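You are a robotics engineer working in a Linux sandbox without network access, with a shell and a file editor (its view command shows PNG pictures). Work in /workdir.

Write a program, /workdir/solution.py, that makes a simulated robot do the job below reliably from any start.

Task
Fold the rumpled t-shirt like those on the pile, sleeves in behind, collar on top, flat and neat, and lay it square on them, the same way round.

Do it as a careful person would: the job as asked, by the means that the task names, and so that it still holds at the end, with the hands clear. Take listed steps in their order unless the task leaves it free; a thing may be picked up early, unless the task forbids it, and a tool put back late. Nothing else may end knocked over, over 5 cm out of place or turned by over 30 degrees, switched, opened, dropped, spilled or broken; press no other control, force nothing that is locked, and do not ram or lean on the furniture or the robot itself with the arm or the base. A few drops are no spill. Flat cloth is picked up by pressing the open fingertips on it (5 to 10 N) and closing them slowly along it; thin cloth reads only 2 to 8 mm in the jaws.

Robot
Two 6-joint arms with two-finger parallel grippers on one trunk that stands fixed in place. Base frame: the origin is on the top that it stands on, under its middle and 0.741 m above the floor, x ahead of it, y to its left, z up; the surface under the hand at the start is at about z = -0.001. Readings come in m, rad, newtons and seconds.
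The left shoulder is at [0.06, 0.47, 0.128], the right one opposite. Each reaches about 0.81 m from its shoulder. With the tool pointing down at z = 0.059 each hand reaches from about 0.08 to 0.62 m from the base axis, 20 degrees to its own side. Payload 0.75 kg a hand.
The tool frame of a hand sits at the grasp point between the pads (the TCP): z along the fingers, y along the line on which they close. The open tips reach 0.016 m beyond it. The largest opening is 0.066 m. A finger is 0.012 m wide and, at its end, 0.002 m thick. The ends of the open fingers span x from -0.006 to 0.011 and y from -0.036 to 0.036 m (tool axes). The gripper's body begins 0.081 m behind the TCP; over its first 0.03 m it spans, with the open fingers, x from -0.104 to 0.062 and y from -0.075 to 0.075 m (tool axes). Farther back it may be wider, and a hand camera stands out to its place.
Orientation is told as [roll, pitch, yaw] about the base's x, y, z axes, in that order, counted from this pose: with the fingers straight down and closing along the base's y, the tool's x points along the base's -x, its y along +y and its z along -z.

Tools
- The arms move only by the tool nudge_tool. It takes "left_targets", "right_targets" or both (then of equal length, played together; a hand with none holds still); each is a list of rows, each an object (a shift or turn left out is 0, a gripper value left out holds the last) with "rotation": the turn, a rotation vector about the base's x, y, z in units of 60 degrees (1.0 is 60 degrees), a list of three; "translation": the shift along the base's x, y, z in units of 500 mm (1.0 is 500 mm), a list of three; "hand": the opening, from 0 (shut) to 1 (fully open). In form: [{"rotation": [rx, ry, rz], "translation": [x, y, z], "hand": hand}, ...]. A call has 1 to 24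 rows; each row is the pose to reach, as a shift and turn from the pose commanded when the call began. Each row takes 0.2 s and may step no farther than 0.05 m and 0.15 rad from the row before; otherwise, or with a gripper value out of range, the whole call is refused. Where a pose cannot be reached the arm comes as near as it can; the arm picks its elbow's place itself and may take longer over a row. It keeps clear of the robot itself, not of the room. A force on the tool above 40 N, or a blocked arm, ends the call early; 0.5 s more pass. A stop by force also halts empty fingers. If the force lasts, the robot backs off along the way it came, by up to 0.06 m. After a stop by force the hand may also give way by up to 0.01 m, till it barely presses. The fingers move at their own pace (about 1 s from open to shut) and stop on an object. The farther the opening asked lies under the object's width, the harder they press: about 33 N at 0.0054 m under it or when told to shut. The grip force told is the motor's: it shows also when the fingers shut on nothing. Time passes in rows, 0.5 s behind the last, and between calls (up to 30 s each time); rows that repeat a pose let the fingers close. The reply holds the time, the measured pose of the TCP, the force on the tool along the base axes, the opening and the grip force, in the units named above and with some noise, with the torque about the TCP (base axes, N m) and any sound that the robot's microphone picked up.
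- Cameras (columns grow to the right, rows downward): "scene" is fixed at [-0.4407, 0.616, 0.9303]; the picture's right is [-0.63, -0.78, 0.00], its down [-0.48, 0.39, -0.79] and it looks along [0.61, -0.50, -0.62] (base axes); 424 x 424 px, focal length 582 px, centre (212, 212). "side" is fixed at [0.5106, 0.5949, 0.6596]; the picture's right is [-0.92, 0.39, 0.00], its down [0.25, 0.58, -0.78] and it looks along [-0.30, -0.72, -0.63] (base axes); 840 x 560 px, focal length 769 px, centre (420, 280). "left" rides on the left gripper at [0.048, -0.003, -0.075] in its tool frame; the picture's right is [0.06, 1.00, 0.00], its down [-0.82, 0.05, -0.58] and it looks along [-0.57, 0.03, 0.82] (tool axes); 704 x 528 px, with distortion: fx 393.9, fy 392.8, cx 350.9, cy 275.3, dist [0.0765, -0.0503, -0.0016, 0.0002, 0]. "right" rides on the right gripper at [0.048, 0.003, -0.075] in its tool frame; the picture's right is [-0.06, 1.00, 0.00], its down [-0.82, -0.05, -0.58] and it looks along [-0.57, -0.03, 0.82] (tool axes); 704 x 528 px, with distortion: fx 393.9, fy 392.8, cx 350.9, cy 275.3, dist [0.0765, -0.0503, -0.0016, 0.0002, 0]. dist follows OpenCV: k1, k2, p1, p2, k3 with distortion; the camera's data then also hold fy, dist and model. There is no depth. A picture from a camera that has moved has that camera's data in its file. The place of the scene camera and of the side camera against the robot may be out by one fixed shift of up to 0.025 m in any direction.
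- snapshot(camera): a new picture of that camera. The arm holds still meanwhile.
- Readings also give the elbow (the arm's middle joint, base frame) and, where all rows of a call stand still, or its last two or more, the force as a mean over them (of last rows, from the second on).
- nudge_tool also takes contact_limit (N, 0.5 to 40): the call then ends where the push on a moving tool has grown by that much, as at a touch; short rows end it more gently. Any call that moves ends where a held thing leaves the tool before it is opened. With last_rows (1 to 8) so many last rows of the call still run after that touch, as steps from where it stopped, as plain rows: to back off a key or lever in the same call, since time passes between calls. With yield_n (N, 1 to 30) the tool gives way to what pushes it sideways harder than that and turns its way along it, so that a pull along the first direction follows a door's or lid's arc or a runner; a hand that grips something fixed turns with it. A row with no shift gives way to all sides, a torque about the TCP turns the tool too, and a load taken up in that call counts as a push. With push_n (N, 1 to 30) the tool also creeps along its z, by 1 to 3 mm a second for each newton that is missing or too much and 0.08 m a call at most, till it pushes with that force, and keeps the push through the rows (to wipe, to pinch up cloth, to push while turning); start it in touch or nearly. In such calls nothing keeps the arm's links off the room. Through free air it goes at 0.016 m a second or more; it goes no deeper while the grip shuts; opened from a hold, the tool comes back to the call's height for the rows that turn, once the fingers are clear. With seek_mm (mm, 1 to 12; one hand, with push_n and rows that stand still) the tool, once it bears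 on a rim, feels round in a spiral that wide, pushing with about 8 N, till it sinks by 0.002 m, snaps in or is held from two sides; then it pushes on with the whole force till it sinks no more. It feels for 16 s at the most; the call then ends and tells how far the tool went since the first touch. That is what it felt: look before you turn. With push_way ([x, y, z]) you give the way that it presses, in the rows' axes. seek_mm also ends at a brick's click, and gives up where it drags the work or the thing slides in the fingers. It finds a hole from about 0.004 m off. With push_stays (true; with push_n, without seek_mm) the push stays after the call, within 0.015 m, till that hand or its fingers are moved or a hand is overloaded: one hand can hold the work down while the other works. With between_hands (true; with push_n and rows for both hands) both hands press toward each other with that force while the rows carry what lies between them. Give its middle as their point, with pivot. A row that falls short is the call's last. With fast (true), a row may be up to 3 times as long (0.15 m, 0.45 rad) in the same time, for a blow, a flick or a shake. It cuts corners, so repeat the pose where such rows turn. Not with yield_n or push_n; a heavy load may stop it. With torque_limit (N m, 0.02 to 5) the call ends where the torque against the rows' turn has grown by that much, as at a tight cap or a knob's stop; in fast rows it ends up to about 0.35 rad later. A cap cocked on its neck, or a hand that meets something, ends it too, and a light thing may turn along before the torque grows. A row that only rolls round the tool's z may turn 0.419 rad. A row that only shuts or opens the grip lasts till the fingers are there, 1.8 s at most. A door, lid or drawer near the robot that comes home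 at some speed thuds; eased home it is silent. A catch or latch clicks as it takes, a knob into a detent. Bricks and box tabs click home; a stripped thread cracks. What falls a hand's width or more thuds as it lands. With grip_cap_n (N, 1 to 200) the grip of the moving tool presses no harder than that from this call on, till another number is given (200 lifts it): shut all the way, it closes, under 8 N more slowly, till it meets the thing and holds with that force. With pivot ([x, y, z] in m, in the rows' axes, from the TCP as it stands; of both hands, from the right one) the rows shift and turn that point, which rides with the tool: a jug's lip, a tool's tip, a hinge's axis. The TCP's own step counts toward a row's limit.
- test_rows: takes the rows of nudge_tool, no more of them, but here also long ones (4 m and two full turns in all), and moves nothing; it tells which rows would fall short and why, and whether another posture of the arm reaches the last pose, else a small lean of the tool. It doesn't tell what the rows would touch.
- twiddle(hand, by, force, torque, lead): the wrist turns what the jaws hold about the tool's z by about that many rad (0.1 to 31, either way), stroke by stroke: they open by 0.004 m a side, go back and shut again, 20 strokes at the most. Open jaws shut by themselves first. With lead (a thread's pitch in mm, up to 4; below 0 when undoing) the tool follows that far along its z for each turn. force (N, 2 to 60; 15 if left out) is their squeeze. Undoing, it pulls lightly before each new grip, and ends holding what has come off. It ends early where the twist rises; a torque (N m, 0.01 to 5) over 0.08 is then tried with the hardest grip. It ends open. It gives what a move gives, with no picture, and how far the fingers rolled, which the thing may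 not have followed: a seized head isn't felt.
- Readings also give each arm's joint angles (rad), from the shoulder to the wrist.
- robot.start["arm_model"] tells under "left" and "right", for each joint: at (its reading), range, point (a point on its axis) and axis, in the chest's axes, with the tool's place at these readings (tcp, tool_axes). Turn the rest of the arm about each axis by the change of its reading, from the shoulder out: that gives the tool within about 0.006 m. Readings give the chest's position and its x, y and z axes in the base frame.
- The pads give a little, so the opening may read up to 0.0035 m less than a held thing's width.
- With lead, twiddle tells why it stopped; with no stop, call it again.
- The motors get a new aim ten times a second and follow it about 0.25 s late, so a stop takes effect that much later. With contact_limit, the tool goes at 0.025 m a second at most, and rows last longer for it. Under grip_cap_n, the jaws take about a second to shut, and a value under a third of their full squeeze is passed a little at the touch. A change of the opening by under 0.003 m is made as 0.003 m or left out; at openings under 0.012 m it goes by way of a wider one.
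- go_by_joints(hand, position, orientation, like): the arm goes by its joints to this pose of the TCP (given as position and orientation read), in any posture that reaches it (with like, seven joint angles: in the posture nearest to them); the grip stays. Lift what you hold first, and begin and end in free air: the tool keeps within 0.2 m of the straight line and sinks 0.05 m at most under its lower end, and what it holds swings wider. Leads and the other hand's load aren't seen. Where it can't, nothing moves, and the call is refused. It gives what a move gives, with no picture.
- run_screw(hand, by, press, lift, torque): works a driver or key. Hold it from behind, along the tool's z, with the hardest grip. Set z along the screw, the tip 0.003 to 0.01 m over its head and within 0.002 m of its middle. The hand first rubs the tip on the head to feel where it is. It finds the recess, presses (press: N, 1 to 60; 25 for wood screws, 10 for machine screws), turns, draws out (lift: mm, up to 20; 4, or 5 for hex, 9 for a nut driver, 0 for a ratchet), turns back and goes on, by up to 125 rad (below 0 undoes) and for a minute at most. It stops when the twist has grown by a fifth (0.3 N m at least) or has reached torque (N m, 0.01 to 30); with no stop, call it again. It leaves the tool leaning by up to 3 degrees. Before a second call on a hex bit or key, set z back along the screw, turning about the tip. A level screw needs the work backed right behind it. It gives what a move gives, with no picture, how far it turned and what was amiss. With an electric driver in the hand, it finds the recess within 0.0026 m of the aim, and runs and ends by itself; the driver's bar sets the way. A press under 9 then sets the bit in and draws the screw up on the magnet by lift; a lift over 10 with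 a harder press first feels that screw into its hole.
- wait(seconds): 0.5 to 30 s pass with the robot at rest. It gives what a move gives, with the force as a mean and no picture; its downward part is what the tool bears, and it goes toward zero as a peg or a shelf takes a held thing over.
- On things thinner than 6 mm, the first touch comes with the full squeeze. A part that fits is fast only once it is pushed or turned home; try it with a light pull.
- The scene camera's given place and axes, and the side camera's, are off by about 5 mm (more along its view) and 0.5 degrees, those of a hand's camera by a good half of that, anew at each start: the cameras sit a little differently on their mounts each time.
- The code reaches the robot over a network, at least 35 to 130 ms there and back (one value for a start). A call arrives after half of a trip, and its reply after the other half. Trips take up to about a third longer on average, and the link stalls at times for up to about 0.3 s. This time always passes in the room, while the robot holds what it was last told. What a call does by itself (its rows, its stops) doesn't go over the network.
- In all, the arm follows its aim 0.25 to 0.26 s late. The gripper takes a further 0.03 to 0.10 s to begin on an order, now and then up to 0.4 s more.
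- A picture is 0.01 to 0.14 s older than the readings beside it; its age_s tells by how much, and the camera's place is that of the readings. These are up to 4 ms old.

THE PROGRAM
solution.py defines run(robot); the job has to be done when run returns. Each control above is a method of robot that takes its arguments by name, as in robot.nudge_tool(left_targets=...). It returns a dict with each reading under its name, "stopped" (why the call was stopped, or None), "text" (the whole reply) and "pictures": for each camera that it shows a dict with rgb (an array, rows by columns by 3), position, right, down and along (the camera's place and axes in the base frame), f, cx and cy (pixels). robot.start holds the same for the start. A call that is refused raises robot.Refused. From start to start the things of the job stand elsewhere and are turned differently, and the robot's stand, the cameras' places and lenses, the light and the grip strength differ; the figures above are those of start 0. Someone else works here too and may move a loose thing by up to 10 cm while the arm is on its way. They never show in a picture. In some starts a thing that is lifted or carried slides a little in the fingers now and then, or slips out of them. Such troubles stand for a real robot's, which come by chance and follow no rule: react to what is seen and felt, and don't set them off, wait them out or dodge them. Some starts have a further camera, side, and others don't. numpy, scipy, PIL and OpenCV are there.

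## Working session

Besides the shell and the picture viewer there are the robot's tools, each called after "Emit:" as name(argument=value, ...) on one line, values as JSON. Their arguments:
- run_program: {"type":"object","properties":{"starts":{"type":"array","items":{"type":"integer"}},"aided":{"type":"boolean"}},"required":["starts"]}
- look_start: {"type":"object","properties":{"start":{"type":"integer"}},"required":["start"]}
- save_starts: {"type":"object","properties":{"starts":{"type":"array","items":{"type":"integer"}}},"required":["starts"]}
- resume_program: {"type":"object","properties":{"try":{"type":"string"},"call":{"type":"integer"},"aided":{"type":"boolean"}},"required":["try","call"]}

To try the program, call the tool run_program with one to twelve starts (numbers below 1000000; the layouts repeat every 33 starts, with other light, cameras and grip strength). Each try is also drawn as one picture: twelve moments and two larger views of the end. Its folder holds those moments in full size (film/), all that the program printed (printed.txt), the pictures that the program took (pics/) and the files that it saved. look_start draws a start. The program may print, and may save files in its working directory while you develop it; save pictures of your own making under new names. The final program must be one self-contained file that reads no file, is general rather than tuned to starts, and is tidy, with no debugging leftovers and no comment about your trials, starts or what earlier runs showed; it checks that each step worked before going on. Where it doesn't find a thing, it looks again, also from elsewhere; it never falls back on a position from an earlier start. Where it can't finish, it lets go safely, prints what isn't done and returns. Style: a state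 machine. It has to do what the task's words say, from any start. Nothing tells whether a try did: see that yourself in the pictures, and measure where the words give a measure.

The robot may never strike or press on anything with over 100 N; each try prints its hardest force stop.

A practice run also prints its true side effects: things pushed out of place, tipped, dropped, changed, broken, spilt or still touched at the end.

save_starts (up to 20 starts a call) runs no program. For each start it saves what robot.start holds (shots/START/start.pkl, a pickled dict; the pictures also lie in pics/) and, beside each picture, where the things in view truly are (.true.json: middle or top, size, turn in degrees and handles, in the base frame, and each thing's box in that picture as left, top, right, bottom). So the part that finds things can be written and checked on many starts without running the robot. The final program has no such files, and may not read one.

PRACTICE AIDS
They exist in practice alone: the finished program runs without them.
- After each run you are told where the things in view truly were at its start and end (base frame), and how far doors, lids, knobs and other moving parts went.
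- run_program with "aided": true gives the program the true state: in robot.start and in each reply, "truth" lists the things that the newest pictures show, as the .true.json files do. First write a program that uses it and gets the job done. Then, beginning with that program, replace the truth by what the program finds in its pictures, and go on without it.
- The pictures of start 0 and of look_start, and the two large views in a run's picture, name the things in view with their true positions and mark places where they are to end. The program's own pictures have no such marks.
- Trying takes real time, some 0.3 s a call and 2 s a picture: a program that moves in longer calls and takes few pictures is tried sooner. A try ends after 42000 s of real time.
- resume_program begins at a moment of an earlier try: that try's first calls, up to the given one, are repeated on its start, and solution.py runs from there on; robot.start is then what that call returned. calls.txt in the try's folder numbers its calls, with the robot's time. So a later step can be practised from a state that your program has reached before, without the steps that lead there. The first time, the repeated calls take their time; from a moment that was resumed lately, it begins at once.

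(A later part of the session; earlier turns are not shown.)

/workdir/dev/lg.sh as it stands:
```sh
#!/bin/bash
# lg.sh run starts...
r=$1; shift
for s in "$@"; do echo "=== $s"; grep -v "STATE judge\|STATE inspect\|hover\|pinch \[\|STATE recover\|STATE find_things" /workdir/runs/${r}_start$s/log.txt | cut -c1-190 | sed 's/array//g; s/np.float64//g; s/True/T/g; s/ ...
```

Emit:
run_program(starts=[2,26,29,5,10,0,1,3,4,7,13,20], aided=true)

```text
start 2: the program ran to its end; ended at 780 s after 392 calls; force stops 0; side effects: none; picture: runs/071_start2/film.png
truly, at the start (base frame, m): red t-shirt middle [0.007, -0.163, 0.013], its own corners (two of the hem, then the upper outer ends) [[0.062, -0.164, -0.006], [0.0, -0.166, -0.007], [0.004, -0.093, -0.008], [-0.004, -0.286, -0.007]], the middle of its top edge [-0.05, -0.175, -0.007], 22% lying open; cleaner bottle middle [0.452, 0.783, 0.038], turned 75.0 degrees
truly, at the end (base frame, m): red t-shirt middle [-0.078, -0.243, 0.009], its own corners (two of the hem, then the upper outer ends) [[-0.06, -0.275, -0.007], [-0.251, -0.298, -0.007], [-0.099, -0.328, -0.005], [0.09, -0.17, 0.0]], the middle of its top edge [0.051, -0.218, 0.0], 30% lying open; folded red t-shirt middle [0.161, 0.146, 0.022], turned 62.0 degrees; folded red t-shirt middle [0.152, 0.149, 0.001], turned 60.0 degrees
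Not done: the t-shirt does not lie neatly folded on the pile.

start 26: the program ran to its end; ended at 578 s after 303 calls; force stops 0; side effects: none; picture: runs/071_start26/film.png
truly, at the start (base frame, m): red t-shirt middle [0.206, -0.056, 0.02], its own corners (two of the hem, then the upper outer ends) [[0.158, -0.083, 0.002], [0.21, -0.049, 0.0], [0.244, -0.115, 0.0], [0.154, 0.056, 0.0]], the middle of its top edge [0.25, -0.017, 0.0], 22% lying open; folded red t-shirt middle [0.261, -0.314, 0.03], turned -117.0 degrees; folded red t-shirt middle [0.269, -0.311, 0.009], turned -120.0 degrees
truly, at the end (base frame, m): red t-shirt middle [0.243, -0.311, 0.054], its own corners (two of the hem, then the upper outer ends) [[0.342, -0.303, 0.049], [0.288, -0.395, 0.049], [0.224, -0.374, 0.041], [0.32, -0.297, 0.041]], the middle of its top edge [0.331, -0.381, 0.042], 29% lying open; folded red t-shirt middle [0.261, -0.314, 0.03], turned -117.0 degrees; folded red t-shirt middle [0.269, -0.311, 0.009], turned -120.0 degrees

start 29: the program ran to its end; ended at 646 s after 376 calls; force stops 0; side effects: team shirt is still touched; picture: runs/071_start29/film.png
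truly, at the start (base frame, m): red t-shirt middle [0.089, -0.139, 0.016], its own corners (two of the hem, then the upper outer ends) [[0.144, -0.133, -0.003], [0.083, -0.143, -0.004], [0.077, -0.07, -0.004], [0.095, -0.262, -0.004]], the middle of its top edge [0.035, -0.158, -0.004], 22% lying open; folded red t-shirt middle [0.186, 0.196, 0.026], turned 61.0 degrees; folded red t-shirt middle [0.177, 0.194, 0.005], turned 59.0 degrees
truly, at the end (base frame, m): red t-shirt middle [0.221, -0.127, -0.002], its own corners (two of the hem, then the upper outer ends) [[0.387, -0.17, -0.099], [0.342, 0.107, -0.002], [0.051, 0.051, 0.013], [0.219, -0.387, 0.009]], the middle of its top edge [0.206, -0.156, 0.001], 72% lying open; folded red t-shirt middle [0.186, 0.196, 0.026], turned 61.0 degrees; folded red t-shirt middle [0.177, 0.194, 0.005], turned 59.0 degrees
Not done: the t-shirt does not lie neatly folded on the pile.

start 5: the program ran to its end; ended at 490 s after 267 calls; force stops 0; side effects: none; picture: runs/071_start5/film.png
truly, at the start (base frame, m): red t-shirt middle [0.167, 0.139, 0.014], its own corners (two of the hem, then the upper outer ends) [[0.112, 0.137, -0.004], [0.174, 0.142, -0.006], [0.173, 0.069, -0.006], [0.173, 0.262, -0.006]], the middle of its top edge [0.223, 0.153, -0.006], 22% lying open; folded red t-shirt middle [0.17, -0.195, 0.024], turned -88.0 degrees; folded red t-shirt middle [0.182, -0.187, 0.003], turned -90.0 degrees
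truly, at the end (base frame, m): red t-shirt middle [0.147, -0.199, 0.047], its own corners (two of the hem, then the upper outer ends) [[0.226, -0.145, 0.045], [0.227, -0.241, 0.045], [0.156, -0.251, 0.038], [0.192, -0.186, 0.037]], the middle of its top edge [0.268, -0.204, 0.036], 29% lying open; folded red t-shirt middle [0.17, -0.195, 0.024], turned -88.0 degrees; folded red t-shirt middle [0.182, -0.187, 0.003], turned -90.0 degrees

start 10: the program ran to its end; ended at 705 s after 371 calls; force stops 0; side effects: none; picture: runs/071_start10/film.png
truly, at the start (base frame, m): red t-shirt middle [0.188, 0.238, 0.015], its own corners (two of the hem, then the upper outer ends) [[0.138, 0.214, -0.004], [0.192, 0.244, -0.005], [0.222, 0.177, -0.006], [0.142, 0.352, -0.005]], the middle of its top edge [0.233, 0.274, -0.005], 22% lying open; folded red t-shirt middle [0.206, -0.17, 0.024], turned -62.0 degrees; folded red t-shirt middle [0.211, -0.165, 0.003], turned -64.0 degrees
truly, at the end (base frame, m): red t-shirt middle [0.41, 0.12, 0.0], its own corners (two of the hem, then the upper outer ends) [[0.341, 0.095, -0.005], [0.424, -0.138, -0.005], [0.175, 0.073, 0.001], [0.578, 0.331, -0.001]], the middle of its top edge [0.333, 0.277, -0.005], 73% lying open; folded red t-shirt middle [0.206, -0.17, 0.024], turned -62.0 degrees; folded red t-shirt middle [0.211, -0.165, 0.003], turned -64.0 degrees
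Not done: the t-shirt does not lie neatly folded on the pile.

start 0: the program ran to its end; ended at 521 s after 303 calls; force stops 0; side effects: none; picture: runs/071_start0/film.png
truly, at the start (base frame, m): red t-shirt middle [0.285, 0.187, 0.021], its own corners (two of the hem, then the upper outer ends) [[0.239, 0.157, 0.002], [0.288, 0.194, 0.001], [0.327, 0.131, 0.0], [0.225, 0.295, 0.001]], the middle of its top edge [0.325, 0.229, 0.001], 21% lying open; folded red t-shirt middle [0.16, -0.212, 0.03], turned -112.0 degrees; folded red t-shirt middle [0.17, -0.215, 0.009], turned -115.0 degrees
truly, at the end (base frame, m): red t-shirt middle [0.141, -0.215, 0.054], its own corners (two of the hem, then the upper outer ends) [[0.235, -0.196, 0.055], [0.19, -0.303, 0.042], [0.161, -0.233, 0.042], [0.183, -0.178, 0.048]], the middle of its top edge [0.255, -0.264, 0.042], 30% lying open; folded red t-shirt middle [0.16, -0.212, 0.03], turned -112.0 degrees; folded red t-shirt middle [0.17, -0.215, 0.009], turned -115.0 degrees

start 1: the program ran to its end; ended at 506 s after 292 calls; force stops 0; side effects: none; picture: runs/071_start1/film.png
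truly, at the start (base frame, m): red t-shirt middle [0.187, 0.11, 0.013], its own corners (two of the hem, then the upper outer ends) [[0.157, 0.064, -0.006], [0.187, 0.117, -0.007], [0.248, 0.076, -0.008], [0.088, 0.184, -0.007]], the middle of its top edge [0.207, 0.164, -0.007], 22% lying open; folded red t-shirt middle [0.301, -0.235, 0.022], turned -109.0 degrees; folded red t-shirt middle [0.309, -0.229, 0.001], turned -111.0 degrees
truly, at the end (base frame, m): red t-shirt middle [0.283, -0.219, 0.047], its own corners (two of the hem, then the upper outer ends) [[0.397, -0.199, 0.042], [0.341, -0.277, 0.039], [0.301, -0.234, 0.036], [0.318, -0.204, 0.054]], the middle of its top edge [0.392, -0.245, 0.04], 29% lying open; folded red t-shirt middle [0.301, -0.235, 0.022], turned -109.0 degrees; folded red t-shirt middle [0.309, -0.229, 0.001], turned -111.0 degrees

start 3: the program ran to its end; ended at 524 s after 295 calls; force stops 0; side effects: none; picture: runs/071_start3/film.png
truly, at the start (base frame, m): red t-shirt middle [0.182, -0.033, 0.014], its own corners (two of the hem, then the upper outer ends) [[0.231, -0.007, -0.004], [0.179, -0.039, -0.006], [0.146, 0.027, -0.006], [0.232, -0.146, -0.006]], the middle of its top edge [0.138, -0.071, -0.006], 22% lying open; folded red t-shirt middle [0.319, 0.276, 0.024], turned 62.0 degrees; folded red t-shirt middle [0.31, 0.272, 0.003], turned 59.0 degrees
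truly, at the end (base frame, m): red t-shirt middle [0.328, 0.276, 0.049], its own corners (two of the hem, then the upper outer ends) [[0.242, 0.293, 0.036], [0.281, 0.364, 0.049], [0.341, 0.317, 0.042], [0.3, 0.239, 0.039]], the middle of its top edge [0.221, 0.331, 0.036], 29% lying open; folded red t-shirt middle [0.32, 0.282, 0.024], turned 63.0 degrees; folded red t-shirt middle [0.31, 0.278, 0.003], turned 61.0 degrees

start 4: the program ran to its end; ended at 458 s after 246 calls; force stops 0; side effects: none; picture: runs/071_start4/film.png
truly, at the start (base frame, m): red t-shirt middle [0.176, -0.145, 0.014], its own corners (two of the hem, then the upper outer ends) [[0.219, -0.11, -0.005], [0.174, -0.152, -0.006], [0.129, -0.094, -0.007], [0.247, -0.246, -0.006]], the middle of its top edge [0.14, -0.191, -0.006], 22% lying open; folded red t-shirt middle [0.075, 0.208, 0.023], turned 104.0 degrees
truly, at the end (base frame, m): red t-shirt middle [0.083, 0.201, 0.046], its own corners (two of the hem, then the upper outer ends) [[-0.006, 0.14, 0.035], [-0.009, 0.231, 0.044], [0.047, 0.209, 0.039], [0.042, 0.179, 0.035]], the middle of its top edge [-0.02, 0.169, 0.042], 27% lying open; folded red t-shirt middle [0.075, 0.208, 0.023], turned 104.0 degrees; folded red t-shirt middle [0.066, 0.202, 0.002], turned 101.0 degrees

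start 7: the program ran to its end; ended at 672 s after 371 calls; force stops 0; side effects: none; picture: runs/071_start7/film.png
truly, at the start (base frame, m): red t-shirt middle [0.144, -0.255, 0.013], its own corners (two of the hem, then the upper outer ends) [[0.188, -0.221, -0.005], [0.142, -0.262, -0.007], [0.098, -0.202, -0.007], [0.213, -0.357, -0.007]], the middle of its top edge [0.108, -0.3, -0.006], 22% lying open; folded red t-shirt middle [0.202, 0.177, 0.023], turned 69.0 degrees; folded red t-shirt middle [0.193, 0.172, 0.002], turned 66.0 degrees
truly, at the end (base frame, m): red t-shirt middle [0.278, -0.306, 0.004], its own corners (two of the hem, then the upper outer ends) [[0.212, -0.035, 0.003], [0.309, -0.184, 0.002], [0.365, -0.487, -0.007], [0.234, -0.292, -0.007]], the middle of its top edge [0.273, -0.478, -0.007], 40% lying open; folded red t-shirt middle [0.202, 0.177, 0.023], turned 69.0 degrees; folded red t-shirt middle [0.193, 0.172, 0.002], turned 66.0 degrees
Not done: the t-shirt does not lie neatly folded on the pile.

start 13: the program ran to its end; ended at 420 s after 244 calls; force stops 0; side effects: none; picture: runs/071_start13/film.png
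truly, at the start (base frame, m): red t-shirt middle [0.165, -0.119, 0.019], its own corners (two of the hem, then the upper outer ends) [[0.22, -0.125, 0.0], [0.158, -0.122, -0.001], [0.168, -0.049, -0.002], [0.143, -0.24, -0.001]], the middle of its top edge [0.107, -0.125, -0.001], 22% lying open; folded red t-shirt middle [0.133, 0.17, 0.028], turned 99.0 degrees; folded red t-shirt middle [0.122, 0.16, 0.007], turned 97.0 degrees
truly, at the end (base frame, m): red t-shirt middle [0.14, 0.179, 0.052], its own corners (two of the hem, then the upper outer ends) [[0.037, 0.119, 0.04], [0.042, 0.195, 0.04], [0.144, 0.199, 0.044], [0.153, 0.112, 0.04]], the middle of its top edge [0.029, 0.171, 0.047], 29% lying open; folded red t-shirt middle [0.133, 0.174, 0.028], turned 98.0 degrees; folded red t-shirt middle [0.122, 0.163, 0.007], turned 96.0 degrees

start 20: the program ran to its end; ended at 485 s after 257 calls; force stops 0; side effects: none; picture: runs/071_start20/film.png
truly, at the start (base frame, m): red t-shirt middle [0.178, -0.006, 0.012], its own corners (two of the hem, then the upper outer ends) [[0.234, 0.0, -0.007], [0.173, -0.011, -0.008], [0.167, 0.063, -0.008], [0.183, -0.129, -0.008]], the middle of its top edge [0.124, -0.025, -0.008], 22% lying open; folded red t-shirt middle [0.23, 0.214, 0.022], turned 50.0 degrees; folded red t-shirt middle [0.22, 0.212, 0.001], turned 48.0 degrees
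truly, at the end (base frame, m): red t-shirt middle [0.241, 0.21, 0.046], its own corners (two of the hem, then the upper outer ends) [[0.146, 0.226, 0.043], [0.22, 0.303, 0.043], [0.278, 0.27, 0.038], [0.172, 0.162, 0.035]], the middle of its top edge [0.158, 0.295, 0.034], 31% lying open; folded red t-shirt middle [0.231, 0.215, 0.022], turned 49.0 degrees; folded red t-shirt middle [0.222, 0.213, 0.001], turned 47.0 degrees
```

```bash
cd /workdir/dev; ./lg.sh 071 2 29 10 7 | sed 's/pinch /p/'; python3 ev.py 071 26 5 0 1 3 4 13 20 | cut -d' ' -f1-24; python3 hm.py 4 $(for s in 26 5 0 1 3 4 13 20; do ls ../runs/071_start$s/st*.pkl | tail -1; done)
```

```text
=== 2

M1 c63] match 61 7 .2 .006 F [FFFF] hang 1.09 p0 [.0018] 
M2 c84] match 126 19 .5 .001 T [TFTF] spread 7.57 p1 [.00290.0022] 
M3 c112] match 249 186 .75 .006 T [TTTT] halve 5.04 p2 [.00310.0026] 
M4 c139] half [.324 .216 .223] [.21 .1 ] [-0.193  .121] tug relay 5.13 p0 [.00.0] TROUBLE a pinch caught no cloth 
M5 c162] half [.323 .216 .223] [.208 .104] [-0.194  .121] tug relay 5.56 p0 [.00.0] TROUBLE a pinch caught no cloth 
M6 c185] half [.323 .216 .223] [.21  .098] [-0.194  .121] tug relay start_over hang 1.47 p0 [.0036] 
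M7 c211] match 72 2 .2 .0 F [TFFF] hang_by_lowest 1.31 p0 [.0035] 
M8 c239] match 66 2 .18 .0 F [TFFF] spread hang 1.67 p0 [.0029] 
M9 c261] match 85 0 .34 .01 F [TTFF] hang_by_lowest 1.28 p0 [.003] 
M10 c285] match 111 20 .38 .002 T [FTFF] spread 7.17 p0 [.00230.002] 
M11 c311] match 225 94 .59 .009 T [TTTF] spread inf 10.18 p0 [.00.0] TROUBLE a pinch caught no cloth 
M12 c334] match 225 91 .59 .008 T [TTTF] spread inf 11.18 p2 [.00.0] TROUBLE a pinch caught no cloth 
M13 c358] match 226 91 .59 .008 T [TTTF] spread inf inf hang 1.66 p0 [.003] 
M14 c379] match -231 25 .42 .215 T [TFFF] hang_by_lowest 1.17 p0 [.0029] 
=== 29

M1 c61] match 60 8 .2 .005 F [FFFF] hang 1.03 p0 [.0022] 
M2 c82] match 151 26 .4 .006 T [TTFF] spread 1.98 p0 [.00250.0025] 
M3 c105] match 225 76 .71 .003 T [TTTT] halve 1.38 p0 [.00550.0032] 
M4 c128] half [.323 .221 .222] [.208 .1  ] [-0.175  .104] tug .14 p1 [.0035] 
M5 c149] half [.324 .219 .222] [.21 .1 ] [-0.197  .106] tug relay 1.5 p0 [.00340.0031] 
M6 c172] half [.323 .224 .23 ] [.2   .119] [-0.205  .124] tug fold_side .11 p0 [.0038] 
M7 c191] sides [.244 .227] [.124 .12  .114 .109 .105] [.123 .158 .174 .13  .131] fold_side .13 p0 [.003] 
M8 c212] sides [.192 .224] [.097 .093 .088 .083 .078] [.098 .096 .094 .092 .089] start_over hang 1.09 p0 [.0] TROUBLE a pinch caught no cloth 
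M9 c246] match 93 2 .28 .0 F [FTFT] hang 1.29 p0 [.0] TROUBLE a pinch caught no cloth 
M10 c264] match 92 2 .28 .0 F [FTFF] hang 1.47 p0 [.005] 
M11 c291] match 79 2 .27 .0 F [FTFF] hang_by_lowest 1.13 p0 [.0025] 
M12 c312] match 120 27 .37 .007 F [TTFF] spread 1.98 p0 [.00230.0025] 
M13 c335] match 190 75 .65 .007 F [TTTF] spread 2.25 p0 [.00230.0022] 
M14 c359] match 143 39 .62 .003 T [TTTT] spread 2.08 p1 [.00240.0025] 
=== 10

M1 c63] match 60 7 .21 .004 F [FFFF] hang 1.76 p1 [.0] TROUBLE a pinch caught no cloth 
M2 c83] match 57 3 .21 .007 F [FFFF] hang 2.04 p0 [.003] 
M3 c108] match 94 4 .25 .0 F [TFFF] spread hang 1.01 p0 [.003] 
M4 c129] match 101 14 .32 .001 F [FFTF] hang_by_lowest 1.32 p0 [.0023] 
M5 c150] match 136 31 .42 .003 F [TTFF] spread 1.18 p0 [.00230.0018] 
M6 c173] match 143 41 .68 .036 F [TTTF] spread 1.27 p0 [.00230.0016] 
M7 c196] match 97 9 .46 .006 F [TTFT] spread 1.19 p0 [.00230.0016] 
M8 c219] match 215 119 .68 .001 F [TTTT] turn_over 2.13 p0 [.0021] 
M9 c240] match 126 31 .38 .001 F [TTFF] spread 1.55 p1 [.00350.0016] 
M10 c265] match 143 20 .62 .0 F [TTTF] spread .89 p0 [.00230.0032] 
M11 c288] match 148 18 .65 .02 F [TTFT] spread .81 p0 [.00230.003] 
M12 c311] match 148 40 .56 .0 F [TTTF] hang 1.05 p0 [.0025] 
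M13 c333] match 89 16 .4 .019 F [FFTF] hang_by_lowest 1.03 p1 [.003] 
M14 c356] match 101 2 .4 .002 F [TFTF] spread 1.02 p0 [.00230.0025] 
=== 7

M1 c61] match 62 10 .2 .003 F [FFFF] hang .98 p0 [.0022] 
M2 c82] match 142 36 .41 .024 T [TTFF] spread 2.17 p1 [.00270.0024] 
M3 c107] match 236 97 .73 .002 T [TTTT] halve 1.63 p2 [.00350.0035] 
M4 c132] half [.32  .22  .219] [.243 .12 ] [-0.192  .075] tug relay 1.66 p0 [.00380.0035] 
M5 c155] half [.318 .229 .231] [.2   .105] [-0.207  .093] tug fold_side .11 p0 [.0035] 
M6 c174] sides [.236 .227] [.119 .116 .112 .107 .104] [.12  .173 .167 .132 .123] fold_side .93 p0 [.0] TROUBLE a pinch caught no cloth 
M7 c192] sides [.237 .228] [.12  .117 .113 .107 .104] [.12  .172 .167 .133 .124] fold_side 1.33 p0 [.0014] 
M8 c213] sides [.215 .226] [.109 .105 .1   .094 .091] [.111 .102 .094 .084 .073] start_over hang 1.05 p0 [.0043] 
M9 c239] match 95 6 .27 .009 F [TFFF] hang_by_lowest 1.08 p0 [.003] 
M10 c260] match 116 21 .35 .002 F [FFTF] spread 1.93 p0 [.00240.003] 
M11 c288] match 132 32 .45 .007 F [TFTF] spread 1.89 p1 [.00270.0027] 
M12 c313] match 186 82 .57 .002 F [TTTF] spread 1.91 p0 [.0030.0038] 
M13 c336] match 116 24 .63 .039 F [TFTF] hang 1.55 p1 [.0024] 
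M14 c359] match 86 14 .32 .0 F [FFFF] hang_by_lowest 1.07 p0 [.0022] 
26 corners [[-103, -96], [93, -98], [-82, 103], [102, 70]] neck [-28.  93.] mid [ -5. -17.] top 93 est-top [-1. -5.] -1
5 corners [[-83, -128], [96, -113], [-104, 68], [91, 74]] neck [-12.  98.] mid [ -3. -23.] top 80 est-top [ 2. -1.]
0 corners [[-92, -106], [97, -114], [-112, 76], [81, 86]] neck [-13. 108.] mid [-10. -16.] top 85 est-top [-3. -1.] -2 low-top [
1 corners [[-81, -121], [103, -114], [-85, 72], [104, 73]] neck [20. 89.] mid [  9. -22.] top 85 est-top [-1. -2.] 0
3 corners [[-88, -107], [90, -103], [-84, 109], [92, 90]] neck [ -3. 112.] mid [-4. -8.] top 82 est-top [-1.  5.] 1
4 corners [[-74, -102], [89, -92], [-80, 94], [101, 95]] neck [ 14. 102.] mid [ 8. -6.] top 81 seen
13 corners [[-97, -97], [86, -99], [-110, 88], [80, 107]] neck [-17. 103.] mid [-8. -8.] top 81 est-top [-2. -3.] -1 low-top [
20 corners [[-87, -111], [98, -109], [-106, 93], [81, 98]] neck [-16. 107.] mid [ -4. -11.] top 85 est-top [ 3. -3.] -2
```

```bash
cd /workdir; ls; wc -l src/*.py
```

```text
__pycache__
dev
pics
runs
shots
solution.py
src
start0
  259 src/a_base.py
  303 src/b_vision.py
  149 src/c_motion.py
  219 src/d_hands.py
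   92 src/dev.py
  132 src/e_look.py
  201 src/f_shirt.py
  150 src/g_place.py
  129 src/h_tracks.py
  350 src/i_job.py
 1984 total
```

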